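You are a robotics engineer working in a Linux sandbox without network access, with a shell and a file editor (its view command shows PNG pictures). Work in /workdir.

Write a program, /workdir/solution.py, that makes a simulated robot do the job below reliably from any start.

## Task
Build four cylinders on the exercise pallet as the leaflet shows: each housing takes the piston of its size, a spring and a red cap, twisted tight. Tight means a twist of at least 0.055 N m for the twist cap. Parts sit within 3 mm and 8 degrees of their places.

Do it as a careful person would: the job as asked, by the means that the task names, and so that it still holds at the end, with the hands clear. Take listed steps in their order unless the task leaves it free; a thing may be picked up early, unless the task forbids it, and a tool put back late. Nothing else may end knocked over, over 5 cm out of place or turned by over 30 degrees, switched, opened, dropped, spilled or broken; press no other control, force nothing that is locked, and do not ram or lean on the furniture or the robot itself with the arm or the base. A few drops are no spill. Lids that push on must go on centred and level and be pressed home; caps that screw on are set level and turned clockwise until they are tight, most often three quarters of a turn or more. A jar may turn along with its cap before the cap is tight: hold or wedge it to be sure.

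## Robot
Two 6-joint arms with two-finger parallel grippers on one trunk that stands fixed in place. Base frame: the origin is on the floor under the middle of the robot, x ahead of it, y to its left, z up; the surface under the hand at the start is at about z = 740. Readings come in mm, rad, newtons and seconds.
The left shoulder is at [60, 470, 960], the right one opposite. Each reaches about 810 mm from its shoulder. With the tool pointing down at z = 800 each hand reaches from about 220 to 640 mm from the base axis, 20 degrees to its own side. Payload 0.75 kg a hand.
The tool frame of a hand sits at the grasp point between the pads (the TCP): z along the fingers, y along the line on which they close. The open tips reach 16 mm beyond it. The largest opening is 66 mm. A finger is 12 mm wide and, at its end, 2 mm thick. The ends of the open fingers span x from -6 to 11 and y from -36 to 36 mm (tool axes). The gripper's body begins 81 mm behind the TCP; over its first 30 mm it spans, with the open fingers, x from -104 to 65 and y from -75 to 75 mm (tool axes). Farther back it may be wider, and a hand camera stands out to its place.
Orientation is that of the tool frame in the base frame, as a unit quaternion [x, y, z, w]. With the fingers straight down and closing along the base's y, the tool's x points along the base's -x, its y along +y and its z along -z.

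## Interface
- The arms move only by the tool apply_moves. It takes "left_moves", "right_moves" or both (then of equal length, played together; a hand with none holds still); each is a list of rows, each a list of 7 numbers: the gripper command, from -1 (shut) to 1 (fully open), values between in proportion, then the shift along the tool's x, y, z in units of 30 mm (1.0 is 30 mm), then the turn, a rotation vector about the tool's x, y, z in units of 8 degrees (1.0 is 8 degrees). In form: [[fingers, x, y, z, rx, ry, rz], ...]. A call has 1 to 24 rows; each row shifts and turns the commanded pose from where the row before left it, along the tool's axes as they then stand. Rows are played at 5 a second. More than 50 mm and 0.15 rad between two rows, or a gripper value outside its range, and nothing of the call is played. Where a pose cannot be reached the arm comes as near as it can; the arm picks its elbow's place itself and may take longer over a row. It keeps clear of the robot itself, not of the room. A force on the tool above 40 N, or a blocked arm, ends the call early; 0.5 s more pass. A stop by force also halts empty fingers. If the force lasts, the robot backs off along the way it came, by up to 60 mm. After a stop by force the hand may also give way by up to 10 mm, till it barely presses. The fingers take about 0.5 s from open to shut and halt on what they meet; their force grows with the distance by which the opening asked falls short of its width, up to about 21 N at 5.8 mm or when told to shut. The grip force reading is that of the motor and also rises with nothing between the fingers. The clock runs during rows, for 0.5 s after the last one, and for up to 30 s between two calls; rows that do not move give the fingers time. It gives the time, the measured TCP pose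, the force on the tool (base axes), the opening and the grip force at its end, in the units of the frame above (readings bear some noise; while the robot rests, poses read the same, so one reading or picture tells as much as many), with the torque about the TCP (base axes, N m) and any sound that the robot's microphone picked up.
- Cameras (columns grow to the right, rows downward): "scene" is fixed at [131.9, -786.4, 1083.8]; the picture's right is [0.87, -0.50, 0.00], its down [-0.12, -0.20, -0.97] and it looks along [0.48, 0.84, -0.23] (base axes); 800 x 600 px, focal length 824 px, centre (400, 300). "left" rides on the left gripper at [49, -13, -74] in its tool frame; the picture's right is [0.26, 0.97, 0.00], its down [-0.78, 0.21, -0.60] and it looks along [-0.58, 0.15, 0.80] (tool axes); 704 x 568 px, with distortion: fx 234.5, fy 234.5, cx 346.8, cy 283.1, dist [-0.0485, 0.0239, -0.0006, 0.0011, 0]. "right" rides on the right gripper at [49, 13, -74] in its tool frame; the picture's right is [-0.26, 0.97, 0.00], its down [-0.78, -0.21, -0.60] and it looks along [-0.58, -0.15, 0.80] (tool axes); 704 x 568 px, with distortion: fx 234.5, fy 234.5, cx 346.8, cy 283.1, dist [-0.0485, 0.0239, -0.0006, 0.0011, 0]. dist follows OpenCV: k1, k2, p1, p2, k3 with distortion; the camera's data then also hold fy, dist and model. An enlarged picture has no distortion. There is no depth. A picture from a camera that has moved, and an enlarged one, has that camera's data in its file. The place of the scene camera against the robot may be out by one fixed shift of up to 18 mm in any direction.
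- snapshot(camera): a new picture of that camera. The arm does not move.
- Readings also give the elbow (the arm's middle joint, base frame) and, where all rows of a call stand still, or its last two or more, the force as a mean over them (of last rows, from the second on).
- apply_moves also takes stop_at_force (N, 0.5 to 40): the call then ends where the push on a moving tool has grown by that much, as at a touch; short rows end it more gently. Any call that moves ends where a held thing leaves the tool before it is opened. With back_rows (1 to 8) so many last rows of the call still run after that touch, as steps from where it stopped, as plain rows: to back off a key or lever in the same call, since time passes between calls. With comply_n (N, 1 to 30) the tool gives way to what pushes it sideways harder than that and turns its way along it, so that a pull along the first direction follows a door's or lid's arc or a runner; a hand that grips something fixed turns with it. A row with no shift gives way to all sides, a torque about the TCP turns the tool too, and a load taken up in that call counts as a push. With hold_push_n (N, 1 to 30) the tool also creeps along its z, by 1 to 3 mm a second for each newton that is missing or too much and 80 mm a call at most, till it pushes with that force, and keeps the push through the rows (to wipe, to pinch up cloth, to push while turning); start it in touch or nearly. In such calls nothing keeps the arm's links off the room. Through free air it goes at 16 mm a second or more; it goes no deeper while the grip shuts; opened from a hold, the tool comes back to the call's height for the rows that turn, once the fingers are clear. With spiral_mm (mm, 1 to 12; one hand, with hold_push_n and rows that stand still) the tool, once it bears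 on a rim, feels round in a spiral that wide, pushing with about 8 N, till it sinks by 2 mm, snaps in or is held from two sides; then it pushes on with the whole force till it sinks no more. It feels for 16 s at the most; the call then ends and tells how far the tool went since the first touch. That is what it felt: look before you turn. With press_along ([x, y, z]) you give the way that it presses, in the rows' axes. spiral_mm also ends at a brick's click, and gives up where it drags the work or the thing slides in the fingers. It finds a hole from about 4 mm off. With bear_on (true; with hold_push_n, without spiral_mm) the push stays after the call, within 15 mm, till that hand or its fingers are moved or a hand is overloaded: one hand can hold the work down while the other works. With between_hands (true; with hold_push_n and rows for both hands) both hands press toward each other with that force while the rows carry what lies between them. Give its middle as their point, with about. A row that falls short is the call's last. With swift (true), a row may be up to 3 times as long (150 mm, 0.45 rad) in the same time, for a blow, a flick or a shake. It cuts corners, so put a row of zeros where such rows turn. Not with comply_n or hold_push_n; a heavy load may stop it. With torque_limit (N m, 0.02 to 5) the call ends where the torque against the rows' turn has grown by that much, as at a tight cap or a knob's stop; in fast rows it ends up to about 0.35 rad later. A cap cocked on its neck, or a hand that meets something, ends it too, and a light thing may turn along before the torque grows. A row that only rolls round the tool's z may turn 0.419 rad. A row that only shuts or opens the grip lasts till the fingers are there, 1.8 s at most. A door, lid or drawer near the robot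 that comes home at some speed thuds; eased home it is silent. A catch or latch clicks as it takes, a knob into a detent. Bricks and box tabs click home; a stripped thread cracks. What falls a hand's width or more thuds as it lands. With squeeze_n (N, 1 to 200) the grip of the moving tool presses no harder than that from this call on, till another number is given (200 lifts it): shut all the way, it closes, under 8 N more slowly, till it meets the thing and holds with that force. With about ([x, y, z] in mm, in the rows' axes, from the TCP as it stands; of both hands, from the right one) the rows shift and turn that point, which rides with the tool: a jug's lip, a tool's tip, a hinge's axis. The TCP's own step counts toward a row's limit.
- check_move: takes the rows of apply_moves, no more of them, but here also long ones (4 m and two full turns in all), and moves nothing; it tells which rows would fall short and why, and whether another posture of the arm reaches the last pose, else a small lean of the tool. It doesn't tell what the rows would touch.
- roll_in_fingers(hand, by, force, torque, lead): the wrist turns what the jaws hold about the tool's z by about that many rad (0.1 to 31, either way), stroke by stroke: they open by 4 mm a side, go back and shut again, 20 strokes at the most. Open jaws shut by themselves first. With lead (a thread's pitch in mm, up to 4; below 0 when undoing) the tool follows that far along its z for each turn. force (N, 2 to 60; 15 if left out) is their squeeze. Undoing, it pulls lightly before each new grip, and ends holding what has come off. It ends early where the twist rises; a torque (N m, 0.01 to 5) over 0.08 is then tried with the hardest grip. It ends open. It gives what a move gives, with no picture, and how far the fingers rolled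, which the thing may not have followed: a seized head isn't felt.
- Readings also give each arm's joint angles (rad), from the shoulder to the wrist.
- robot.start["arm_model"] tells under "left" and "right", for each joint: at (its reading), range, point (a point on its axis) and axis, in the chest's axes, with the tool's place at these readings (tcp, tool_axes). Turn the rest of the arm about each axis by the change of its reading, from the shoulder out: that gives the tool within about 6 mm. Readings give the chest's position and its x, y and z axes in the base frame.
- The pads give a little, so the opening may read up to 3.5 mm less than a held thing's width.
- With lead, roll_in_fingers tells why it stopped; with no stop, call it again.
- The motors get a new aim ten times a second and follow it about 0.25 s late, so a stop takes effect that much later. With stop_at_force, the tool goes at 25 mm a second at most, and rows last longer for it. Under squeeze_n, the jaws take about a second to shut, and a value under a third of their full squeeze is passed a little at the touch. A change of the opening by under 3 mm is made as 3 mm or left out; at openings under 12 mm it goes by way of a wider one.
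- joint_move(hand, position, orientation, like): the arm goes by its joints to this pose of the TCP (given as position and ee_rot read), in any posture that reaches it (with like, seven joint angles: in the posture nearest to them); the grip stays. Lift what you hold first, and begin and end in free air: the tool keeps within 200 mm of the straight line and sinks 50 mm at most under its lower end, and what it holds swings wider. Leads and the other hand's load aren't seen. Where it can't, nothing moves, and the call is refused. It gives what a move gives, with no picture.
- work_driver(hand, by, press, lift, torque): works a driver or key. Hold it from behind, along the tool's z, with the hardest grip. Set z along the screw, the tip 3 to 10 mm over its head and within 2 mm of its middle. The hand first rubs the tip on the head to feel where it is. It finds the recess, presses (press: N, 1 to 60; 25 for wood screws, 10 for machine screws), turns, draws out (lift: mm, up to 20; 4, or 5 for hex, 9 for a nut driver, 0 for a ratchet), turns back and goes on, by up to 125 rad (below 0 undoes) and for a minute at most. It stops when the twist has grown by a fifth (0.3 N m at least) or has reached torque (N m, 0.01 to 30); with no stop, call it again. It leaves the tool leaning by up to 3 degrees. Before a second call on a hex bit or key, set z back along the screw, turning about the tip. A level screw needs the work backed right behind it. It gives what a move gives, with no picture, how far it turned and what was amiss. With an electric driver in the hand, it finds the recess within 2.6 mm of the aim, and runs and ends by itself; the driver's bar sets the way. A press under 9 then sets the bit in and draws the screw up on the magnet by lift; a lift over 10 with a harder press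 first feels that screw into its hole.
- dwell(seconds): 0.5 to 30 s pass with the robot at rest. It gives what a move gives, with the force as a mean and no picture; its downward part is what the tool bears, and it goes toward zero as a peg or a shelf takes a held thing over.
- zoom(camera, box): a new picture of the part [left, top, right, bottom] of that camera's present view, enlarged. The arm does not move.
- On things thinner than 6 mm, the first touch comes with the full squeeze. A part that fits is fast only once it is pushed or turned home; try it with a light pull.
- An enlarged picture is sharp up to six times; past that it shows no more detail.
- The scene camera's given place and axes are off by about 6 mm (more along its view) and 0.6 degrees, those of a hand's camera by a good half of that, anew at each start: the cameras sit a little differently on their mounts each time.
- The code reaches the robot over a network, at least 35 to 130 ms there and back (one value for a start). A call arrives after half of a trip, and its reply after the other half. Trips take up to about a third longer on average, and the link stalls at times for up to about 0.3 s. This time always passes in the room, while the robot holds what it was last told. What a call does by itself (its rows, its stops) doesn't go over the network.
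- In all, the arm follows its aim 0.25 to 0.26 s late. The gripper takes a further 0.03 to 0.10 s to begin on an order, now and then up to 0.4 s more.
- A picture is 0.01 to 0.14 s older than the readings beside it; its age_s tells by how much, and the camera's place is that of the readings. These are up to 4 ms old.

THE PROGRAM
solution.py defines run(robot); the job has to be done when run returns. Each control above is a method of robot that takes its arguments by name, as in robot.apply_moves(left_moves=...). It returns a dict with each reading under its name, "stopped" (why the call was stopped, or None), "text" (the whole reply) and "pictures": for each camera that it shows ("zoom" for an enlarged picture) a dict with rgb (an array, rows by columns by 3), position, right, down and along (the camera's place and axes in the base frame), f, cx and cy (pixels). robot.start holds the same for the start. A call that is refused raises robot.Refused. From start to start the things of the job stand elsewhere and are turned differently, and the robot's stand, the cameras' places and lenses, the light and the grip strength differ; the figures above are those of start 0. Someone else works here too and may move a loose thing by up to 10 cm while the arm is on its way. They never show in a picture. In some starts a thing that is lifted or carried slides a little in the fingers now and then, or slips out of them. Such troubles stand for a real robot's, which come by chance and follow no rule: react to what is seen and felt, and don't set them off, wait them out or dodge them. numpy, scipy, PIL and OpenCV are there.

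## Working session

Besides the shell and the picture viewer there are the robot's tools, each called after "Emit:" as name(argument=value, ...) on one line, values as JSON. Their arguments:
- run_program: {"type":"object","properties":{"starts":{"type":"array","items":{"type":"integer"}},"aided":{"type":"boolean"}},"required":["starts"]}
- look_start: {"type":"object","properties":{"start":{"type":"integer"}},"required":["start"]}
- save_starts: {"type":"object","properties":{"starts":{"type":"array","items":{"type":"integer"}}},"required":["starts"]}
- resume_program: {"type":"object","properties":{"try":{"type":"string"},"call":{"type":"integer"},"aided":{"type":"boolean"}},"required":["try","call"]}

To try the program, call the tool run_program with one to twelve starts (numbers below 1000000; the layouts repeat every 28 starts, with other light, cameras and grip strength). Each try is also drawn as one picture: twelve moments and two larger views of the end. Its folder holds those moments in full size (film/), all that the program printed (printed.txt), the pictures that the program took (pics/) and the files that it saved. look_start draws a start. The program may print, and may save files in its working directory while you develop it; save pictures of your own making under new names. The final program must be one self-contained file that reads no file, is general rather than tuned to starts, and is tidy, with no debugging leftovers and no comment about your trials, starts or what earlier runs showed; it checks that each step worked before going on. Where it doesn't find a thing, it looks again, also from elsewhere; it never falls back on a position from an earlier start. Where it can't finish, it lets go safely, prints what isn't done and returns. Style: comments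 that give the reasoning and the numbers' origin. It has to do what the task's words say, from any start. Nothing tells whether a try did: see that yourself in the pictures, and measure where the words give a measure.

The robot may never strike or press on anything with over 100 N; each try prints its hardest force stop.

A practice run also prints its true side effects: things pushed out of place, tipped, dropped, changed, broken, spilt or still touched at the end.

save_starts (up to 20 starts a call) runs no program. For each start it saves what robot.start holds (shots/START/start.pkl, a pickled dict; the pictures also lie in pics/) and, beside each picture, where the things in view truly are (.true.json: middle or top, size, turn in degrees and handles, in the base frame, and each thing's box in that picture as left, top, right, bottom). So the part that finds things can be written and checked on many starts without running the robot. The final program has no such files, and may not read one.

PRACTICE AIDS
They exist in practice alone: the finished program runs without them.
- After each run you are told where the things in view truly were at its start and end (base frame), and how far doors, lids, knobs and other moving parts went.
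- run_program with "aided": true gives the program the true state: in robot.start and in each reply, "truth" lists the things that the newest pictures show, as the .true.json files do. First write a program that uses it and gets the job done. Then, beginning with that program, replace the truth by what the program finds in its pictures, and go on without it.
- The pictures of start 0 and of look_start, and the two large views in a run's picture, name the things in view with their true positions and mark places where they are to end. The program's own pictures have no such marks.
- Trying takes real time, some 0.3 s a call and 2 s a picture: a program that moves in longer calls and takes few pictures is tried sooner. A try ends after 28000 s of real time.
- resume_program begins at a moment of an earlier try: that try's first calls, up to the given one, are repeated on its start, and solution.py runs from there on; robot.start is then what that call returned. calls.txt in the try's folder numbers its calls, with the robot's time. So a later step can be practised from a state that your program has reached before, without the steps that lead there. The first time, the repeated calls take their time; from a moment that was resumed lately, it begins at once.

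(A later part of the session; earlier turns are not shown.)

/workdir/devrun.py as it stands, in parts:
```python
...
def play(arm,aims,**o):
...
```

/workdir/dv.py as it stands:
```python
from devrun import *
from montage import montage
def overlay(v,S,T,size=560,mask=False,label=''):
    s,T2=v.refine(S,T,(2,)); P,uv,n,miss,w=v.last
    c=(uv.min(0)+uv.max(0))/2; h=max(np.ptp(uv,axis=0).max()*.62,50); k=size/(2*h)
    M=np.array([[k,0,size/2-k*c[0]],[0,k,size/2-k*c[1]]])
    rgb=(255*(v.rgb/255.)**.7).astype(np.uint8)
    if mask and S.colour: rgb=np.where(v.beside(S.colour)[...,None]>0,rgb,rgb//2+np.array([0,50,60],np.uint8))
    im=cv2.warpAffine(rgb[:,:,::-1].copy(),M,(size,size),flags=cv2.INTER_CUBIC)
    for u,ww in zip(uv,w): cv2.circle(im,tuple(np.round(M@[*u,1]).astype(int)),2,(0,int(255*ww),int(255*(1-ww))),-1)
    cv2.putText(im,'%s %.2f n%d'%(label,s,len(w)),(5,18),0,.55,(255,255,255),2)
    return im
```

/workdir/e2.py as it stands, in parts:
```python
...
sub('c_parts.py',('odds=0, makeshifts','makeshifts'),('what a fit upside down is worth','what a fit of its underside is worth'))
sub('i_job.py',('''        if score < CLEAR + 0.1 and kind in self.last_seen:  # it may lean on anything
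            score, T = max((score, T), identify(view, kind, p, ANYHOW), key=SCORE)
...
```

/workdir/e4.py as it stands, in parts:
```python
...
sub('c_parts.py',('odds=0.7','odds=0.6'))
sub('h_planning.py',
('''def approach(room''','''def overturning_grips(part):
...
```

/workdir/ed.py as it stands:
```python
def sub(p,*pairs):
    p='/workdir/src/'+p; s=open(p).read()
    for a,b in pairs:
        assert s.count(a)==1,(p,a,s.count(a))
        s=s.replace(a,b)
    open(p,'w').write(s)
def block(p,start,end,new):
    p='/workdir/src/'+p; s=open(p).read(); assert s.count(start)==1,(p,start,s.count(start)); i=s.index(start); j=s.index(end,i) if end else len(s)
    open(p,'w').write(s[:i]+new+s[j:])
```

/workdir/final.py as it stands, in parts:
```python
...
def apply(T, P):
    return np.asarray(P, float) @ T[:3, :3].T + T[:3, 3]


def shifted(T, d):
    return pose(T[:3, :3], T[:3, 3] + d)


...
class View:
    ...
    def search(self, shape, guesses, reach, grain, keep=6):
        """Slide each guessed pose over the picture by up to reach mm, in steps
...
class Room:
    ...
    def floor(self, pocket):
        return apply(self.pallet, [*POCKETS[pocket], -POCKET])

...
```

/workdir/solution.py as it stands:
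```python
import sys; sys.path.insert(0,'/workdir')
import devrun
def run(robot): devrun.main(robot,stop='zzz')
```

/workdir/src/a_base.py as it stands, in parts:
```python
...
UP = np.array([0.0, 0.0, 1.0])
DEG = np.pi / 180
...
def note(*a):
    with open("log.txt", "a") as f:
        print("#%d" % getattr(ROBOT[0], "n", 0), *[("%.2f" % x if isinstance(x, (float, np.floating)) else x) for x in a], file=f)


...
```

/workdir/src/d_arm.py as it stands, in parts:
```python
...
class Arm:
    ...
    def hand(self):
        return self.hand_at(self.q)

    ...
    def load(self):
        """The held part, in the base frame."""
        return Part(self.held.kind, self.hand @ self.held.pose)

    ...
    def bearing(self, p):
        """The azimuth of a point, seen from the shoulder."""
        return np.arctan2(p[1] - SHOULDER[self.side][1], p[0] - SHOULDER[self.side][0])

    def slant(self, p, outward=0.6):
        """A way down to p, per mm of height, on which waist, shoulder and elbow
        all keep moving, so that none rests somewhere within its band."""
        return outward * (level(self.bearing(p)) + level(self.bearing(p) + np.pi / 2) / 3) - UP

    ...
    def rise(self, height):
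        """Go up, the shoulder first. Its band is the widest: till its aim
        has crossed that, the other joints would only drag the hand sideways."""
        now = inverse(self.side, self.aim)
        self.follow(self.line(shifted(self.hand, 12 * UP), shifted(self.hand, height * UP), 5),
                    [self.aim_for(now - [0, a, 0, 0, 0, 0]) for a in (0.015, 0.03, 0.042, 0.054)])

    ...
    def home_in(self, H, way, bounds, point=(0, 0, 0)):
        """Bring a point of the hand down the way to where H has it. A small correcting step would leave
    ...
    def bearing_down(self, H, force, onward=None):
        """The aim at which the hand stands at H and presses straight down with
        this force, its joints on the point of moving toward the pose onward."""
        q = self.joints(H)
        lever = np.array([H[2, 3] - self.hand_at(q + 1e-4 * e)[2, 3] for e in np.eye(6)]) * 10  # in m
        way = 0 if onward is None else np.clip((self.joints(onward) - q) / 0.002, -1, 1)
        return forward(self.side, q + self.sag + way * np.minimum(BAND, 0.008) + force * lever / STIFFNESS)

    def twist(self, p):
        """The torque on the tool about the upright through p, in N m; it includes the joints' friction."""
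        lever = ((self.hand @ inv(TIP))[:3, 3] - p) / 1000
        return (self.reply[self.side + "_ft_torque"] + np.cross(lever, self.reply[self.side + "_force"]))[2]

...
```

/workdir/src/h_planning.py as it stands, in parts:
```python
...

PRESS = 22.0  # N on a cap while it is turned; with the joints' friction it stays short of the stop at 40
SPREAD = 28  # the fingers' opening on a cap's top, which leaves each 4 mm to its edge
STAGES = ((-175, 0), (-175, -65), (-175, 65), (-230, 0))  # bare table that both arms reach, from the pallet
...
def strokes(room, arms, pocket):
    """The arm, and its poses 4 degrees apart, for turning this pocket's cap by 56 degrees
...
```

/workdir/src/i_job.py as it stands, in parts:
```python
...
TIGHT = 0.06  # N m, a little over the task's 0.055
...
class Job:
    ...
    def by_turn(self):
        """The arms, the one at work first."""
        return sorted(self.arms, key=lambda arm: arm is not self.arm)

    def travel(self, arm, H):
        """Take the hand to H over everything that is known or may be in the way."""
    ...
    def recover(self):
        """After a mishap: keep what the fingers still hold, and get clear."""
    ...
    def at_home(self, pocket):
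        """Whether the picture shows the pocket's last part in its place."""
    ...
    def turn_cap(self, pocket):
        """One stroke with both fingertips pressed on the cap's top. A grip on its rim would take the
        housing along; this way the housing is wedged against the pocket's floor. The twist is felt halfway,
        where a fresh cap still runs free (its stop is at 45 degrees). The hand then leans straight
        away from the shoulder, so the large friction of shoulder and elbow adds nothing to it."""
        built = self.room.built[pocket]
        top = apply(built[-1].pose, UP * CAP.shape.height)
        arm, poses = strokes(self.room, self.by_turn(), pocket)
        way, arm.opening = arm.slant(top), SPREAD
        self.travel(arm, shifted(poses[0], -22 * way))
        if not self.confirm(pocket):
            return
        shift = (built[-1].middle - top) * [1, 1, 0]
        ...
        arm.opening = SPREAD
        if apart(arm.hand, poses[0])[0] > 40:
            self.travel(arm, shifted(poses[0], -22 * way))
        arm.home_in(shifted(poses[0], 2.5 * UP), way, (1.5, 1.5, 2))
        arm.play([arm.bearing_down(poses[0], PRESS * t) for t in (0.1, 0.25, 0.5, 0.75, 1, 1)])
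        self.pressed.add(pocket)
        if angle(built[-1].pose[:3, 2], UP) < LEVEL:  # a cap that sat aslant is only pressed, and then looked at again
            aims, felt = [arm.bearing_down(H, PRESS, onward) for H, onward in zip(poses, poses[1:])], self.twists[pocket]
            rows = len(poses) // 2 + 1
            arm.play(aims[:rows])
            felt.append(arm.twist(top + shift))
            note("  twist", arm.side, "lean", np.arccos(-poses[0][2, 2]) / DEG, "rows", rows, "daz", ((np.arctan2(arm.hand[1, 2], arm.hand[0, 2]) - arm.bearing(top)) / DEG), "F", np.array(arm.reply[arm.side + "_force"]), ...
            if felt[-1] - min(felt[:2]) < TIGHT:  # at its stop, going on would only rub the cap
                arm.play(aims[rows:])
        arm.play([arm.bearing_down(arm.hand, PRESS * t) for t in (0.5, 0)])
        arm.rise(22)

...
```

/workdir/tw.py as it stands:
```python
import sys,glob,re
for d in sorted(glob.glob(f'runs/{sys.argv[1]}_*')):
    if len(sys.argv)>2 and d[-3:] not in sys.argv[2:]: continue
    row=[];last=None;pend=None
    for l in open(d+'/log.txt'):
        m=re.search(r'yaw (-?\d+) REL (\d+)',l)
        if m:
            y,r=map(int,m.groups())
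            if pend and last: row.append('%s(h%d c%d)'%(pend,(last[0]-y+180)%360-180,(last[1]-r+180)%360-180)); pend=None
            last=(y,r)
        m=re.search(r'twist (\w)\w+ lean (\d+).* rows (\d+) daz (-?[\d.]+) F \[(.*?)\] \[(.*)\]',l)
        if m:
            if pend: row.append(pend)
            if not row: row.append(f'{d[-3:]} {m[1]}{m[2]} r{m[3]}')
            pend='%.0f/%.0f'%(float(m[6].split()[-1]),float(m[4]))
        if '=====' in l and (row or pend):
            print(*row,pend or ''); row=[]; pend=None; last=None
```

```bash
cd /workdir && cat > t102.py <<'E'
from dv import *
import h_planning, collections
for press,spread in ((22,28),(28,30),(30,30)):
    h_planning.PRESS=press; h_planning.SPREAD=spread
    C=collections.Counter()
    for d in sorted(glob.glob('runs/06[5-7]_*/ck_end.pkl')+glob.glob('runs/071_*/ck_end.pkl')+glob.glob('runs/06[0-4]_*/ck_end.pkl')):
        try: job=load('/workdir/'+d)
        except Exception as e: continue
        for pocket in LEAFLET:
            for arms in (job.arms,job.arms[::-1]):
                try:
                    arm,poses=strokes(job.room,arms,pocket); C[pocket,arm.side,round(np.arccos(-poses[0][2,2])/DEG)]+=1
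                except Unfinished: C[pocket,'NONE',0]+=1
    print(press,spread,sorted(C.items()))
E
python3 t102.py
```

```text
22 28 [(('far left', 'left', 20), 6), (('far left', 'left', 25), 6), (('far left', 'left', 30), 94), (('far left', 'left', 35), 8), (('far right', 'left', 30), 6), (('far right', 'left', 35), 4), (('far right', 'left', 40), 11), (('far right', 'left', 45), 41), (('far right', 'right', 40), 3), (('far right', 'right', 45), 49), (('near left', 'left', 15), 62), (('near left', 'right', 35), 37), (('near left', 'right', 40), 15), (('near right', 'left', 15), 5), (('near right', 'left', 20), 47), (('near right', 'left', 25), 5), (('near right', 'right', 20), 36), (('near right', 'right', 25), 16), (('near right', 'right', 30), 5)]
28 30 [(('far left', 'left', 20), 6), (('far left', 'left', 25), 6), (('far left', 'left', 30), 94), (('far left', 'left', 35), 8), (('far right', 'left', 30), 6), (('far right', 'left', 35), 4), (('far right', 'left', 40), 11), (('far right', 'left', 45), 41), (('far right', 'right', 40), 3), (('far right', 'right', 45), 49), (('near left', 'left', 15), 62), (('near left', 'right', 35), 37), (('near left', 'right', 40), 15), (('near right', 'left', 15), 5), (('near right', 'left', 20), 47), (('near right', 'left', 25), 5), (('near right', 'right', 20), 36), (('near right', 'right', 25), 16), (('near right', 'right', 30), 5)]
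30 30 [(('far left', 'left', 20), 6), (('far left', 'left', 25), 6), (('far left', 'left', 30), 94), (('far left', 'left', 35), 8), (('far right', 'left', 30), 6), (('far right', 'left', 35), 4), (('far right', 'left', 40), 11), (('far right', 'left', 45), 41), (('far right', 'right', 40), 3), (('far right', 'right', 45), 49), (('near left', 'left', 15), 62), (('near left', 'right', 35), 37), (('near left', 'right', 40), 15), (('near right', 'left', 15), 5), (('near right', 'left', 20), 47), (('near right', 'left', 25), 5), (('near right', 'right', 20), 36), (('near right', 'right', 25), 16), (('near right', 'right', 30), 5)]
```

```bash
cd /workdir && python3 - <<'E'
from ed import *
sub('h_planning.py',
("PRESS = 22.0  #","PRESS = 28.0  #"),
("SPREAD = 28  # the fingers' opening on a cap's top, which leaves each 4 mm to its edge","SPREAD = 30  # the fingers' opening on a cap's top, which leaves each 4 mm to its edge"))
sub('i_job.py',
("""            rows = len(poses) // 2 + 1
            arm.play(aims[:rows])
            felt.append(arm.twist(top + shift))
            note("  twist", arm.side, "lean", np.arccos(-poses[0][2, 2]) / DEG, "rows", rows, "daz", ((np.arctan2(arm.hand[1, 2], arm.hand[0, 2]) - arm.bearing(top)) / DEG), "F", np.array(arm.reply[arm.side + "_force"]), np.array(felt) * 100)  # DEV
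            if felt[-1] - min(felt[:2]) < TIGHT:  # at its stop, going on would only rub the cap
                arm.play(aims[rows:])
""","""            twists = []
            for piece in aims[:6], aims[6:8], aims[8:10]:  # after 20, 28 and 36 degrees
                arm.play(piece)
                twists.append(arm.twist(top + shift))
                note("     feel", twists[-1] * 100, "F", np.array(arm.reply[arm.side + "_force"]), "drift", apply(arm.hand, [5.05, 0, 0]) - top - shift)  # DEV
            felt.append(np.mean(twists))
            note("  twist", arm.side, "lean", np.arccos(-poses[0][2, 2]) / DEG, "rows", 10, "daz", np.std(twists) * 100, "F", np.array(arm.reply[arm.side + "_force"]), np.array(felt) * 100)  # DEV
            if felt[-1] - min(felt[:2]) < TIGHT:  # at its stop, going on would only rub the cap
                arm.play(aims[10:])
"""))
E
cat > e72.py <<'E'
from devrun import *
def stroke(job,pocket,F,air=False):
    cap=job.room.built[pocket][-1]; top=apply(cap.pose,UP*8)
    arm,poses=strokes(job.room,job.by_turn(),pocket)
    way,arm.opening=arm.slant(top),SPREAD
    job.travel(arm,shifted(poses[0],-22*way))
    job.at_home(pocket)
    shift=(cap.middle-top)*[1,1,0]+(UP*8 if air else 0)
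    poses=[shifted(H,shift) for H in poses]
    try:
        arm.home_in(shifted(poses[0],2.5*UP),way,(1.5,1.5,2))
        arm.play([arm.bearing_down(poses[0],F*t) for t in (.1,.25,.5,.75,1,1)])
        aims=[arm.bearing_down(H,F,o) for H,o in zip(poses,poses[1:])]; tw=[]
        for piece in aims[:6],aims[6:8],aims[8:10]:
            arm.play(piece); tw.append(arm.twist(top+shift))
        Fz=arm.reply[arm.side+'_force'][2]
        for k in range(3):
            arm.play([arm.aim]); tw.append(arm.twist(top+shift))
        note('EXP',pocket.replace(' ','_'),arm.side,F,'Fz',Fz,np.array(tw)*100)
        arm.play([arm.bearing_down(arm.hand,F*t) for t in (.5,0)]); arm.rise(22)
    except Mishap as m:
        note('EXP mishap',m); job.recover()
def work(job):
    Job.work(job); LIMIT[0]=10**6
    for p in ('near right','far left'):
        for F in (0,12,20,28,0,12,20,28): stroke(job,p,F,F==0)
E
printf "import sys; sys.path.insert(0,'/workdir')\nimport devrun,e72\ndef run(robot): devrun.main(robot,work=e72.work)\n" > solution.py; python3 -c "import e72"
```

```text
(no output)
```

Emit:
run_program(starts=[356,359,360,361,362,363], aided=true)

```text
start 356: the program ran to its end; ended at 1691 s after 1152 calls; force stops 24, the hardest at 47 N; side effects: none; picture: runs/072_start356/film.png
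truly, at the start (base frame, mm): narrow housing middle [476.0, 233.0, 760.0], turned -29.0 degrees; narrow piston middle [538.0, 219.0, 760.0], turned -113.0 degrees; piston spring middle [493.0, -356.0, 756.0], turned 85.0 degrees; wide housing middle [629.0, 331.0, 760.0], turned -106.0 degrees; wide piston middle [602.0, 205.0, 760.0], turned 97.0 degrees; piston spring middle [559.0, -238.0, 756.0], turned 76.0 degrees; wide housing middle [519.0, 300.0, 760.0], turned 64.0 degrees; wide piston middle [509.0, 352.0, 760.0], turned 26.0 degrees; piston spring middle [518.0, -238.0, 756.0], turned 115.0 degrees; wide housing middle [601.0, 401.0, 760.0], turned -36.0 degrees; wide piston middle [475.0, 473.0, 747.0], turned 169.0 degrees; piston spring middle [409.0, -239.0, 748.0], turned -122.0 degrees; twist cap middle [623.0, -131.0, 762.0], turned -94.0 degrees; twist cap middle [618.0, -200.0, 762.0], turned -69.0 degrees; twist cap middle [614.0, -270.0, 762.0], turned -44.0 degrees; twist cap middle [609.0, -339.0, 762.0], turned -19.0 degrees
truly, at the end (base frame, mm): narrow housing middle [576.0, 68.0, 801.0], turned 45.0 degrees; narrow piston middle [577.0, 68.0, 804.0], turned -142.0 degrees; wide housing middle [576.0, 1.0, 801.0], turned 144.0 degrees; wide piston middle [575.0, 1.0, 804.0], turned -4.0 degrees; piston spring middle [574.0, 1.0, 804.0], turned 41.0 degrees; wide housing middle [465.0, 70.0, 801.0], turned 27.0 degrees; wide piston middle [465.0, 70.0, 804.0], turned -29.0 degrees; wide housing middle [465.0, 3.0, 801.0], turned -127.0 degrees; wide piston middle [465.0, 3.0, 804.0], turned -155.0 degrees; twist cap middle [576.0, 68.0, 814.0], turned -104.0 degrees; twist cap middle [576.0, 1.0, 814.0], turned -99.0 degrees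; twist cap middle [465.0, 70.0, 814.0], turned -93.0 degrees; twist cap middle [465.0, 3.0, 814.0], turned -85.0 degrees; hose plug middle [498.0, -422.0, 746.0], turned -90.0 degrees; hose plug middle [498.0, -458.0, 746.0], turned 90.0 degrees; housing board middle [565.0, 300.0, 744.0], turned -90.0 degrees
The far left cylinder is built; its cap took 0.09 N m.
The far right cylinder is built; its cap took 0.10 N m.
The near left cylinder is built; its cap took 0.06 N m.
The near right cylinder is built; its cap took 0.09 N m.
DONE
calls 1152 real 1595

start 359: the program ran to its end; ended at 1642 s after 1127 calls; force stops 7, the hardest at 52 N; side effects: none; picture: runs/072_start359/film.png
truly, at the start (base frame, mm): narrow housing middle [546.0, 386.0, 760.0], turned -140.0 degrees; narrow piston middle [649.0, 132.0, 746.0], turned -35.0 degrees; piston spring middle [531.0, -138.0, 756.0], turned 134.0 degrees; wide housing middle [615.0, 407.0, 760.0], turned -127.0 degrees; wide piston middle [676.0, 330.0, 755.0], turned -132.0 degrees; piston spring middle [539.0, -245.0, 756.0], turned 10.0 degrees; wide housing middle [454.0, 367.0, 758.0], turned -90.0 degrees; wide piston middle [517.0, 186.0, 760.0], turned -85.0 degrees; piston spring middle [396.0, -330.0, 748.0], turned 47.0 degrees; wide housing middle [455.0, 434.0, 758.0], turned 70.0 degrees; wide piston middle [489.0, 292.0, 760.0], turned -169.0 degrees; piston spring middle [481.0, -216.0, 756.0], turned 107.0 degrees; twist cap middle [610.0, -126.0, 762.0], turned -90.0 degrees; twist cap middle [610.0, -195.0, 762.0], turned -65.0 degrees; twist cap middle [610.0, -265.0, 762.0], turned -40.0 degrees; twist cap middle [610.0, -334.0, 762.0], turned -15.0 degrees
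truly, at the end (base frame, mm): narrow housing middle [577.0, 68.0, 801.0], turned 83.0 degrees; narrow piston middle [577.0, 68.0, 804.0], turned -95.0 degrees; wide housing middle [576.0, -1.0, 801.0], turned 128.0 degrees; wide piston middle [465.0, 1.0, 804.0], turned 88.0 degrees; piston spring middle [465.0, 72.0, 804.0], turned -16.0 degrees; wide housing middle [465.0, 70.0, 801.0], turned -26.0 degrees; wide piston middle [575.0, -1.0, 804.0], turned -17.0 degrees; wide housing middle [465.0, 1.0, 801.0], turned 76.0 degrees; wide piston middle [465.0, 71.0, 804.0], turned 110.0 degrees; twist cap middle [577.0, 68.0, 814.0], turned 179.0 degrees; twist cap middle [576.0, -1.0, 814.0], turned 171.0 degrees; twist cap middle [465.0, 70.0, 814.0], turned -134.0 degrees; twist cap middle [465.0, 1.0, 814.0], turned -106.0 degrees; hose plug middle [498.0, -422.0, 746.0], turned -90.0 degrees; hose plug middle [498.0, -458.0, 746.0], turned 90.0 degrees; hose plug middle [498.0, -487.0, 746.0], turned -90.0 degrees
The far left cylinder is built; its cap took 0.15 N m.
The far right cylinder is built; its cap took 0.10 N m.
The near left cylinder is built; its cap took 0.11 N m.
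The near right cylinder is built; its cap took 0.13 N m.
DONE
calls 1127 real 1592

start 360: the program ran to its end; ended at 1340 s after 953 calls; force stops 9, the hardest at 48 N; side effects: none; picture: runs/072_start360/film.png
truly, at the start (base frame, mm): narrow housing middle [660.0, 329.0, 760.0], turned -77.0 degrees; narrow piston middle [673.0, 159.0, 752.0], turned -110.0 degrees; piston spring middle [486.0, -155.0, 756.0], turned -53.0 degrees; wide housing middle [471.0, 448.0, 758.0], turned 98.0 degrees; wide piston middle [550.0, 271.0, 760.0], turned 82.0 degrees; piston spring middle [540.0, -152.0, 756.0], turned -46.0 degrees; wide housing middle [454.0, 325.0, 758.0], turned 128.0 degrees; wide piston middle [663.0, 421.0, 760.0], turned 104.0 degrees; piston spring middle [521.0, -234.0, 756.0], turned 147.0 degrees; wide housing middle [580.0, 431.0, 760.0], turned -102.0 degrees; wide piston middle [580.0, 195.0, 760.0], turned -13.0 degrees; piston spring middle [492.0, -298.0, 756.0], turned -110.0 degrees; twist cap middle [605.0, -129.0, 762.0], turned -88.0 degrees; twist cap middle [607.0, -199.0, 762.0], turned -63.0 degrees; twist cap middle [610.0, -268.0, 762.0], turned -38.0 degrees; twist cap middle [612.0, -338.0, 762.0], turned -13.0 degrees
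truly, at the end (base frame, mm): narrow housing middle [577.0, 67.0, 801.0], turned 159.0 degrees; narrow piston middle [577.0, 67.0, 804.0], turned 139.0 degrees; wide housing middle [574.0, -1.0, 801.0], turned -65.0 degrees; wide housing middle [465.0, 70.0, 801.0], turned -138.0 degrees; wide piston middle [464.0, 2.0, 804.0], turned -20.0 degrees; wide housing middle [464.0, 3.0, 801.0], turned 139.0 degrees; twist cap middle [577.0, 67.0, 814.0], turned -153.0 degrees; twist cap middle [574.0, -1.0, 814.0], turned -95.0 degrees; twist cap middle [465.0, 70.0, 814.0], turned -96.0 degrees; twist cap middle [464.0, 3.0, 814.0], turned -107.0 degrees; hose plug middle [498.0, -422.0, 746.0], turned -90.0 degrees; hose plug middle [498.0, 492.0, 746.0], turned 90.0 degrees; housing board middle [565.0, 300.0, 744.0], turned -90.0 degrees; cap board middle [565.0, -235.0, 753.0], turned -88.0 degrees; air hose middle [601.0, -440.0, 743.0]; hose plug middle [498.0, 593.0, 746.0], turned -90.0 degrees
The far left cylinder is built; its cap took 0.07 N m.
The far right cylinder is built; its cap took 0.07 N m.
The near left cylinder is built; its cap took 0.11 N m.
The near right cylinder is built; its cap took 0.16 N m.
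DONE
calls 953 real 1252

start 361: the program ran to its end; ended at 1531 s after 1056 calls; force stops 7, the hardest at 53 N; side effects: none; picture: runs/072_start361/film.png
truly, at the start (base frame, mm): narrow housing middle [523.0, 283.0, 760.0], turned 7.0 degrees; narrow piston middle [688.0, 176.0, 746.0], turned -89.0 degrees; piston spring middle [493.0, -126.0, 756.0], turned -25.0 degrees; wide housing middle [610.0, 195.0, 760.0], turned -50.0 degrees; wide piston middle [487.0, 336.0, 760.0], turned -61.0 degrees; piston spring middle [476.0, -367.0, 756.0], turned 32.0 degrees; wide housing middle [476.0, 415.0, 760.0], turned 81.0 degrees; wide piston middle [654.0, 357.0, 760.0], turned -85.0 degrees; piston spring middle [460.0, -237.0, 756.0], turned 49.0 degrees; wide housing middle [610.0, 265.0, 760.0], turned 30.0 degrees; wide piston middle [493.0, 194.0, 760.0], turned 73.0 degrees; piston spring middle [522.0, -218.0, 756.0], turned -160.0 degrees; twist cap middle [603.0, -133.0, 762.0], turned -92.0 degrees; twist cap middle [601.0, -202.0, 762.0], turned -67.0 degrees; twist cap middle [599.0, -272.0, 762.0], turned -42.0 degrees; twist cap middle [597.0, -341.0, 762.0], turned -17.0 degrees
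truly, at the end (base frame, mm): narrow housing middle [577.0, 67.0, 801.0], turned -135.0 degrees; narrow piston middle [577.0, 67.0, 804.0], turned -21.0 degrees; wide housing middle [575.0, 0.0, 801.0], turned -119.0 degrees; wide housing middle [463.0, 3.0, 801.0], turned -103.0 degrees; wide piston middle [463.0, 3.0, 804.0], turned 135.0 degrees; twist cap middle [577.0, 67.0, 814.0], turned 143.0 degrees; twist cap middle [575.0, 0.0, 814.0], turned -63.0 degrees; twist cap middle [466.0, 71.0, 814.0], turned -118.0 degrees; twist cap middle [463.0, 3.0, 814.0], turned -132.0 degrees; hose plug middle [498.0, -422.0, 746.0], turned -90.0 degrees; hose plug middle [498.0, -458.0, 746.0], turned 90.0 degrees; hose plug middle [498.0, 492.0, 746.0], turned 90.0 degrees; housing board middle [565.0, 300.0, 744.0], turned -90.0 degrees; cap board middle [557.0, -236.0, 753.0], turned -92.0 degrees; hose plug middle [498.0, 528.0, 746.0], turned -90.0 degrees; hose plug middle [498.0, 557.0, 746.0], turned 90.0 degrees
The far left cylinder is built; its cap took 0.18 N m.
The far right cylinder is built; its cap took 0.12 N m.
The near left cylinder is built; its cap took 0.13 N m.
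The near right cylinder is built; its cap took 0.21 N m.
DONE
calls 1056 real 1469

start 362: the program ran to its end; ended at 1391 s after 968 calls; force stops 14, the hardest at 46 N; side effects: none; picture: runs/072_start362/film.png
truly, at the start (base frame, mm): narrow housing middle [600.0, 300.0, 760.0], turned -179.0 degrees; narrow piston middle [486.0, 313.0, 760.0], turned 21.0 degrees; piston spring middle [540.0, -155.0, 756.0], turned 30.0 degrees; wide housing middle [600.0, 168.0, 760.0], turned 167.0 degrees; wide piston middle [478.0, 186.0, 760.0], turned -10.0 degrees; piston spring middle [560.0, -365.0, 756.0], turned 165.0 degrees; wide housing middle [631.0, 399.0, 760.0], turned 124.0 degrees; wide piston middle [472.0, 395.0, 760.0], turned -10.0 degrees; piston spring middle [489.0, -248.0, 756.0], turned -163.0 degrees; wide housing middle [459.0, 251.0, 759.0], turned 5.0 degrees; wide piston middle [551.0, 247.0, 760.0], turned 45.0 degrees; piston spring middle [420.0, -209.0, 748.0], turned 55.0 degrees; twist cap middle [610.0, -126.0, 762.0], turned -90.0 degrees; twist cap middle [610.0, -195.0, 762.0], turned -65.0 degrees; twist cap middle [610.0, -265.0, 762.0], turned -40.0 degrees; twist cap middle [610.0, -334.0, 762.0], turned -15.0 degrees
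truly, at the end (base frame, mm): narrow housing middle [576.0, 69.0, 801.0], turned 75.0 degrees; narrow piston middle [576.0, 69.0, 804.0], turned 53.0 degrees; wide housing middle [575.0, 0.0, 801.0], turned 81.0 degrees; wide housing middle [464.0, 3.0, 801.0], turned -44.0 degrees; wide piston middle [464.0, 3.0, 804.0], turned -141.0 degrees; wide housing middle [465.0, 69.0, 801.0], turned 100.0 degrees; twist cap middle [576.0, 69.0, 814.0], turned -136.0 degrees; twist cap middle [575.0, 0.0, 814.0], turned 160.0 degrees; twist cap middle [465.0, 69.0, 814.0], turned -68.0 degrees; twist cap middle [464.0, 3.0, 814.0], turned -159.0 degrees; hose plug middle [498.0, -422.0, 746.0], turned -90.0 degrees; hose plug middle [498.0, 492.0, 746.0], turned 90.0 degrees; housing board middle [565.0, 300.0, 744.0], turned -90.0 degrees; cap board middle [566.0, -228.0, 753.0], turned -90.0 degrees; hose plug middle [498.0, 528.0, 746.0], turned -90.0 degrees; hose plug middle [498.0, 557.0, 746.0], turned 90.0 degrees
The far left cylinder is built; its cap took 0.18 N m.
The far right cylinder is built; its cap took 0.08 N m.
The near left cylinder is built; its cap took 0.14 N m.
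The near right cylinder is built; its cap took 0.17 N m.
DONE
calls 968 real 1257

start 363: the program ran to its end; ended at 1443 s after 992 calls; force stops 6, the hardest at 48 N; side effects: none; picture: runs/072_start363/film.png
truly, at the start (base frame, mm): narrow housing middle [455.0, 193.0, 758.0], turned 67.0 degrees; narrow piston middle [596.0, 406.0, 760.0], turned -110.0 degrees; piston spring middle [464.0, -390.0, 747.0], turned 167.0 degrees; wide housing middle [610.0, 195.0, 760.0], turned -50.0 degrees; wide piston middle [496.0, 396.0, 760.0], turned 24.0 degrees; piston spring middle [554.0, -228.0, 756.0], turned -144.0 degrees; wide housing middle [461.0, 308.0, 760.0], turned -131.0 degrees; wide piston middle [559.0, 380.0, 760.0], turned -71.0 degrees; piston spring middle [481.0, -265.0, 756.0], turned 4.0 degrees; wide housing middle [540.0, 254.0, 760.0], turned -109.0 degrees; wide piston middle [453.0, 418.0, 755.0], turned 95.0 degrees; piston spring middle [397.0, -304.0, 748.0], turned -169.0 degrees; twist cap middle [626.0, -138.0, 762.0], turned -94.0 degrees; twist cap middle [622.0, -208.0, 762.0], turned -69.0 degrees; twist cap middle [617.0, -277.0, 762.0], turned -44.0 degrees; twist cap middle [613.0, -347.0, 762.0], turned -19.0 degrees
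truly, at the end (base frame, mm): narrow housing middle [577.0, 68.0, 801.0], turned 158.0 degrees; narrow piston middle [577.0, 68.0, 804.0], turned -145.0 degrees; piston spring middle [464.0, 4.0, 804.0], turned 170.0 degrees; wide housing middle [575.0, 1.0, 801.0], turned -107.0 degrees; wide piston middle [576.0, 1.0, 804.0], turned 120.0 degrees; piston spring middle [575.0, 1.0, 804.0], turned -120.0 degrees; wide housing middle [464.0, 3.0, 801.0], turned -109.0 degrees; wide piston middle [464.0, 3.0, 804.0], turned -177.0 degrees; piston spring middle [577.0, 69.0, 804.0], turned 16.0 degrees; wide housing middle [465.0, 71.0, 801.0], turned -158.0 degrees; wide piston middle [465.0, 71.0, 804.0], turned 63.0 degrees; twist cap middle [577.0, 68.0, 814.0], turned -106.0 degrees; twist cap middle [575.0, 1.0, 814.0], turned -85.0 degrees; twist cap middle [465.0, 71.0, 814.0], turned -82.0 degrees; twist cap middle [464.0, 3.0, 814.0], turned -93.0 degrees; hose plug middle [498.0, -422.0, 746.0], turned -90.0 degrees
The far left cylinder is built; its cap took 0.14 N m.
The far right cylinder is built; its cap took 0.09 N m.
The near left cylinder is built; its cap took 0.07 N m.
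The near right cylinder is built; its cap took 0.15 N m.
DONE
calls 992 real 1414
```

```bash
cd /workdir && python3 - <<'E'
import glob,re,collections,numpy as np
np.set_printoptions(precision=1,suppress=True,linewidth=170)
D=collections.defaultdict(list)
for d in sorted(glob.glob('runs/072_*')):
    for l in open(d+'/log.txt'):
        m=re.search(r'EXP (\w+) (\w+) (\d+) Fz (\S+) \[(.*)\]',l)
        if m: D[m[1],int(m[3])].append((d[-3:],float(m[4]),*map(float,m[5].split())))
for k in sorted(D):
    A=np.array([r[1:] for r in D[k]]); print(k,len(A),'Fz %.1f+-%.1f'%(A[:,0].mean(),A[:,0].std()),'mean',A[:,1:].mean(0),'std',A[:,1:].std(0),'stroke means',A[:,1:4].mean(1))
A=np.array([r[2:] for k in D for r in D[k]]); print('white',np.std(A[:,4]-A[:,5])/2**.5)
E
grep -h -B2 "STOPPED" runs/072_start360/log.txt runs/072_start363/log.txt | cut -c1-150 | tr -s ' ' | head -50
```

```text
('far_left', 0) 12 Fz -1.3+-0.4 mean [ 1.1 -1.1  0.9  0.9  0.2  0.1] std [3.1 1.9 2.5 2.6 2.5 2.5] stroke means [ 0.2 -1.7 -1.4 -1.2  1.8  1.1  0.1 -1.2  1.6  1.7  3.6 -0.9]
('far_left', 12) 12 Fz 14.2+-1.3 mean [10.9  5.6  5.6  4.1  2.1  1.1] std [3.1 1.3 1.8 2.5 2.6 1.1] stroke means [6.5 8.  5.  6.5 8.2 7.4 8.9 8.3 8.1 8.9 5.9 7.1]
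('far_left', 20) 12 Fz 22.3+-1.6 mean [16.4 11.5  9.5  3.8  2.5  2.8] std [3.1 5.9 4.9 4.7 4.3 3.9] stroke means [ 9.1 12.  16.5  8.2  7.  12.5 14.2 14.4 19.3 14.6  9.1 12.7]
('far_left', 28) 8 Fz 29.4+-1.6 mean [27.1 18.  12.2  1.4  0.   1.1] std [5.2 4.6 3.7 4.  3.7 4.2] stroke means [17.4 15.6 22.9 19.  18.6 22.5 21.2 16. ]
('near_right', 0) 12 Fz -1.2+-0.8 mean [ 0.6 -0.1 -0.5 -0.8 -0.5  0.6] std [2.6 1.6 2.5 2.1 1.7 1.5] stroke means [ 2.1 -1.4  1.8 -0.2 -1.8  0.7  1.5 -1.6  0.9 -0.8  1.1 -2.3]
('near_right', 12) 12 Fz 12.7+-0.6 mean [ 9.8  5.4  4.   0.2 -0.4 -0.4] std [2.9 3.  2.2 2.5 2.2 2.1] stroke means [4.8 5.1 6.8 6.8 4.7 5.1 7.7 5.8 8.4 7.9 6.6 7.3]
('near_right', 20) 12 Fz 22.4+-2.2 mean [17.3  9.7 10.9  2.7  1.7  1.3] std [3.6 3.9 5.4 4.5 2.8 4.2] stroke means [ 6.   9.7 16.6 12.1  9.2  9.9 14.2 15.7 15.7 17.  13.7 12. ]
('near_right', 28) 8 Fz 29.4+-0.8 mean [24.5 18.8  9.4  2.8  0.8 -0.7] std [2.  8.8 5.  2.6 2.3 3.3] stroke means [14.2 13.7 13.9 11.5 20.2 22.  22.5 22.7]
white 2.0846069798239135
#469 home [ 1.1 -0.2 -0. ]
#471 feel 28.53 F [-2. -0.1 36.2] drift [-2.5 0.8 -0.9]
#472 STOPPED stopped in row 2 (left hand): the force on the tool passed its limit at 46 N (the readings are from after the stop); the commanded pose i
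--
#490 feel 23.81 F [ 0.4 -1.3 34.7] drift [-4.2 -1. -0.6]
#491 feel 14.51 F [-9.8 5.2 38.8] drift [-3.3 -1.2 -1.2]
#492 STOPPED stopped in row 2 (left hand): the force on the tool passed its limit at 44 N (the readings are from after the stop); the commanded pose i
--
#498 home [ 0.2 -1.1 -0. ]
#500 feel 25.04 F [-3.6 1.8 37.3] drift [-5.6 -0.2 -1. ]
#501 STOPPED stopped in row 2 (left hand): the force on the tool passed its limit at 48 N (the readings are from after the stop); the commanded pose i
--
#507 home [-0.2 -0.2 0.4]
#509 feel 24.62 F [-2.3 0.7 37. ] drift [-6.4 -0.4 -0.9]
#510 STOPPED stopped in row 2 (left hand): the force on the tool passed its limit at 46 N (the readings are from after the stop); the commanded pose i
--
#517 home [-0.4 -0.3 1. ]
#519 feel 27.62 F [-3.6 2.3 38.4] drift [-5.2 -0.6 -0.9]
#520 STOPPED stopped in row 2 (left hand): the force on the tool passed its limit at 46 N (the readings are from after the stop); the commanded pose i
--
#526 home [0.2 0.2 0.8]
#528 feel 29.85 F [-0.4 -1.3 35.8] drift [-3.6 0.6 -0.6]
#529 STOPPED stopped in row 2 (left hand): the force on the tool passed its limit at 44 N (the readings are from after the stop); the commanded pose i
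--
#592 home [ 0.4 -0.1 0. ]
#594 feel 17.80 F [ 1.9 -0.4 34.7] drift [ 1.4 -4.6 -1.5]
#595 STOPPED stopped in row 2 (right hand): the force on the tool passed its limit at 47 N (the readings are from after the stop); the commanded pose 
--
#649 home [ 0.6 -1. 0.4]
#651 feel 20.02 F [-0.9 -2.5 35.8] drift [ 2.4 -6.4 -1.9]
#652 STOPPED stopped in row 2 (right hand): the force on the tool passed its limit at 46 N (the readings are from after the stop); the commanded pose 
--
#658 home [-0.1 -0.9 0.5]
#660 feel 22.00 F [-1.7 -5.8 37.1] drift [ 2.2 -6.9 -2.1]
#661 STOPPED stopped in row 2 (right hand): the force on the tool passed its limit at 47 N (the readings are from after the stop); the commanded pose 
--
#651 home [-0.5 -0.9 -1.7]
#653 feel 23.85 F [-0.2 -1.5 35.6] drift [ 1.4 -6.1 -2.5]
#654 STOPPED stopped in row 2 (right hand): the force on the tool passed its limit at 45 N (the readings are from after the stop); the commanded pose 
--
#670 home [-1.3 0.5 -0.5]
#672 feel 18.58 F [ 0.6 -0.4 32.9] drift [ 0.2 -6.7 -2.6]
#673 STOPPED stopped in row 2 (right hand): the force on the tool passed its limit at 43 N (the readings are from after the stop); the commanded pose 
--
#749 feel 24.77 F [-0.2 -1.9 34. ] drift [-0.1 -6.1 -2.9]
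#750 feel 27.54 F [-6.7 -9.3 37.3] drift [-1.8 -6. -3.1]
#751 STOPPED stopped in row 2 (right hand): the force on the tool passed its limit at 42 N (the readings are from after the stop); the commanded pose 
--
#759 feel 25.12 F [ 2.7 1.6 33.5] drift [ 1.3 -4.8 -2.3]
#760 feel 16.08 F [-11.1 -13.9 30.2] drift [ 0.4 -5.7 -2.4]
```

```bash
cd /workdir && cat > tw2.py <<'E'
import glob,re,collections,sys,numpy as np
np.set_printoptions(precision=1,suppress=True,linewidth=170)
D=collections.defaultdict(list)
for d in sorted(glob.glob(f'runs/{sys.argv[1]}_*')):
    k=0;cur=[];pocket=None
    for l in open(d+'/log.txt'):
        m=re.search(r'===== (\S+ ?\S* ?\S*)',l)
        if m: pocket=m[1]; k=0; cur=[]
        m=re.search(r'feel (\S+) F \[(.*?)\] drift \[(.*?)\]',l)
        if m: cur.append([float(m[1]),np.linalg.norm(np.array(m[2].split(),float)),*map(float,m[3].split())])
        if 'STOPPED' in l and cur: cur=[]; k+=1; D[pocket,'stops'].append(0)
        m=re.search(r'twist (\w+) lean (\d+)',l)
        if m: D[pocket,min(k,1)].append(cur); k+=1; cur=[]
for k in sorted(D,key=str):
    if k[1]=='stops': print(k,len(D[k])); continue
    A=np.array(D[k]); print(k,len(A),'tw',A[:,:,0].mean(0),'sd of mean %.1f'%A[:,:,0].mean(1).std(),'F',A[:,:,1].mean(0),'max %.0f'%A[:,:,1].max(),'drift',A[:,1,2:].mean(0),'max %.1f'%np.linalg.norm(A[:,:,2:4],axis=2).max())
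E
python3 tw2.py 072; python3 tw.py 072 | cut -c1-150
```

```text
('3 far left', 'stops') 10
('3 far left', 0) 6 tw [5.3 1.6 4.5] sd of mean 1.9 F [33.9 33.3 30.6] max 36 drift [-0.7  0.2 -1.1] max 1.8
('3 far left', 1) 13 tw [23.  18.5 13.2] sd of mean 4.5 F [32.5 31.8 30. ] max 38 drift [-2.6  0.3 -1.3] max 19.9
('3 far right', 'stops') 2
('3 far right', 0) 6 tw [7.  1.9 6.8] sd of mean 2.9 F [32.5 34.6 29.7] max 38 drift [ 0.6 -1.5 -1.6] max 3.4
('3 far right', 1) 13 tw [23.  10.9 10.6] sd of mean 2.9 F [33.7 34.  31.5] max 40 drift [ 0.8 -2.4 -1.8] max 7.2
('3 near left', 'stops') 14
('3 near left', 0) 6 tw [4.6 2.1 7.3] sd of mean 1.6 F [29.  29.3 27.6] max 36 drift [-1.2  0.4 -1.1] max 17.1
('3 near left', 1) 14 tw [22.1 13.5  9.6] sd of mean 4.5 F [33.5 33.5 31.9] max 39 drift [ 1.4 -3.7 -1.9] max 10.2
('3 near right', 'stops') 4
('3 near right', 0) 6 tw [2.1 3.  2.6] sd of mean 1.1 F [32.2 31.2 30.2] max 34 drift [-0.2 -2.3 -1.8] max 3.7
('3 near right', 1) 12 tw [24.  19.4 16.3] sd of mean 5.0 F [33.5 33.3 32.9] max 38 drift [-1.3 -2.9 -2. ] max 6.6
356 l30 r10 7/3(h2 c45) 16/8(h6 c0) 7/9(h2 c0) 18/4(h8 c-1) 
356 r45 r10 6/4(h4 c41) 16/3(h7 c0) 11/6(h7 c0) 16/12(h4 c0) 
356 r40 r10 6/5(h3 c46) 15/6(h6 c0) 6/8(h7 c0) 12/2(h6 c-1) 
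356 r25 r10 2/1(h3 c45) 12/5(h10 c0) 11/4(h5 c0) 
359 l30 r10 2/2(h4 c43) 20/5(h11 c-1) 17/4(h10 c0) 
359 l45 r10 1/4(h-1 c50) 11/1(h9 c10) 13/5(h7 c-1) 
359 r35 r10 5/4(h3 c44) 17/2(h8 c0) 16/10(h8 c0) 
359 l20 r10 2/3(h2 c45) 15/5(h12 c0) 22/1(h13 c0) 
360 l35 r10 4/2(h3 c45) 11/7(h7 c0) 23/9(h8 c-1) 
360 r45 r10 5/3(h3 c45) 12/6(h11 c0) 12/5(h7 c1) 
360 r35 r10 2/3(h5 c45) 12/6(h7 c0) 15/6(h6 c1) 
360 r20 r10 1/2(h3 c45) 20/6(h17 c-1) 17/1(h23 c0) 
361 l30 r10 1/0(h2 c49) 19/5(h15 c10) 22/4(h8 c1) 
361 r45 r10 4/1(h2 c45) 16/7(h13 c0) 18/8(h10 c-1) 
361 r35 r10 6/2(h2 c49) 19/8(h8 c11) 23/2(h14 c0) 
361 r20 r10 2/3(h4 c46) 24/4(h20 c0) 28/1(h24 c-1) 
362 l30 r10 4/3(h1 c54) 22/6(h15 c5) 24/10(h8 c1) 
362 r40 r10 11/3(h11 c31) 20/7(h14 c1) 19/4(h11 c0) 
362 r35 r10 3/9(h1 c22) 17/2(h14 c20) 22/7(h18 c0) 
362 r20 r10 5/1(h3 c44) 26/5(h11 c0) 22/3(h25 c-1) 
363 l30 r10 5/1(h4 c44) 19/7(h8 c0) 21/5(h6 c0) 
363 r45 r10 5/3(h3 c45) 16/6(h6 c0) 13/8(h5 c0) 
363 r35 r10 6/2(h3 c46) 13/7(h3 c0) 10/7(h9 c0) 14/6(h5 c0) 
363 r20 r10 3/1(h2 c46) 18/5(h10 c0) 23/9(h10 c0) 
```

```bash
cd /workdir && python3 - <<'E'
from ed import *
sub('h_planning.py',
("PRESS = 28.0  #","PRESS = 22.0  #"),
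("SPREAD = 30  # the fingers' opening on a cap's top, which leaves each 4 mm to its edge","SPREAD = 28  # the fingers' opening on a cap's top, which leaves each 5 mm to its edge"))
sub('i_job.py',
("""this way the housing is wedged against the pocket's floor. The twist is felt halfway,
        where a fresh cap still runs free (its stop is at 45 degrees). The hand then leans straight
        away from the shoulder, so the large friction of shoulder and elbow adds nothing to it.\"\"\"""",
"""this way the housing is wedged against the pocket's floor. The twist is felt about
        halfway, where a fresh cap still runs free (its stop is at 45 degrees). The hand then leans straight
        away from the shoulder, so the large friction of shoulder and elbow adds little to it.\"\"\""""),
("# after 20, 28 and 36 degrees","# to 20, 28 and 36 degrees; one reading has 0.02 N m of noise"))
E
python3 build.py && cp final.py solution.py && wc solution.py && python3 -m pyflakes solution.py; grep -n "DEV\|note(\|show(" solution.py; cat build.py; cp -r src src_bak_073
```

```text
 1903 13174 95093 solution.py
import re,glob
out=['''"""Builds four cylinders on the exercise pallet: housings, pistons, springs, then caps twisted tight.

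The arms are soft and their readings are degrees off, so the program first calibrates each arm and its
camera on the pallet. It finds parts by colour, fits their outlines in enlarged pictures, and measures
each again before it grasps it, in the fingers, and in its place. Lengths are in mm, in the base frame.
"""
''']
for f in sorted(glob.glob('/workdir/src/[a-z]_*.py')):
    s=re.sub(r'# DEV-BEGIN.*?# DEV-END\n','',open(f).read(),flags=re.S)
    s=''.join(l for l in s.splitlines(True) if not l.rstrip().endswith('# DEV'))
    s=s.replace('#FINAL ','').replace(' as mishap:',':')
    out.append(s.strip('\n')+'\n')
open('/workdir/final.py','w').write(out[0]+'\n\n'.join(out[1:]))
python3.13: No module named pyflakes
```

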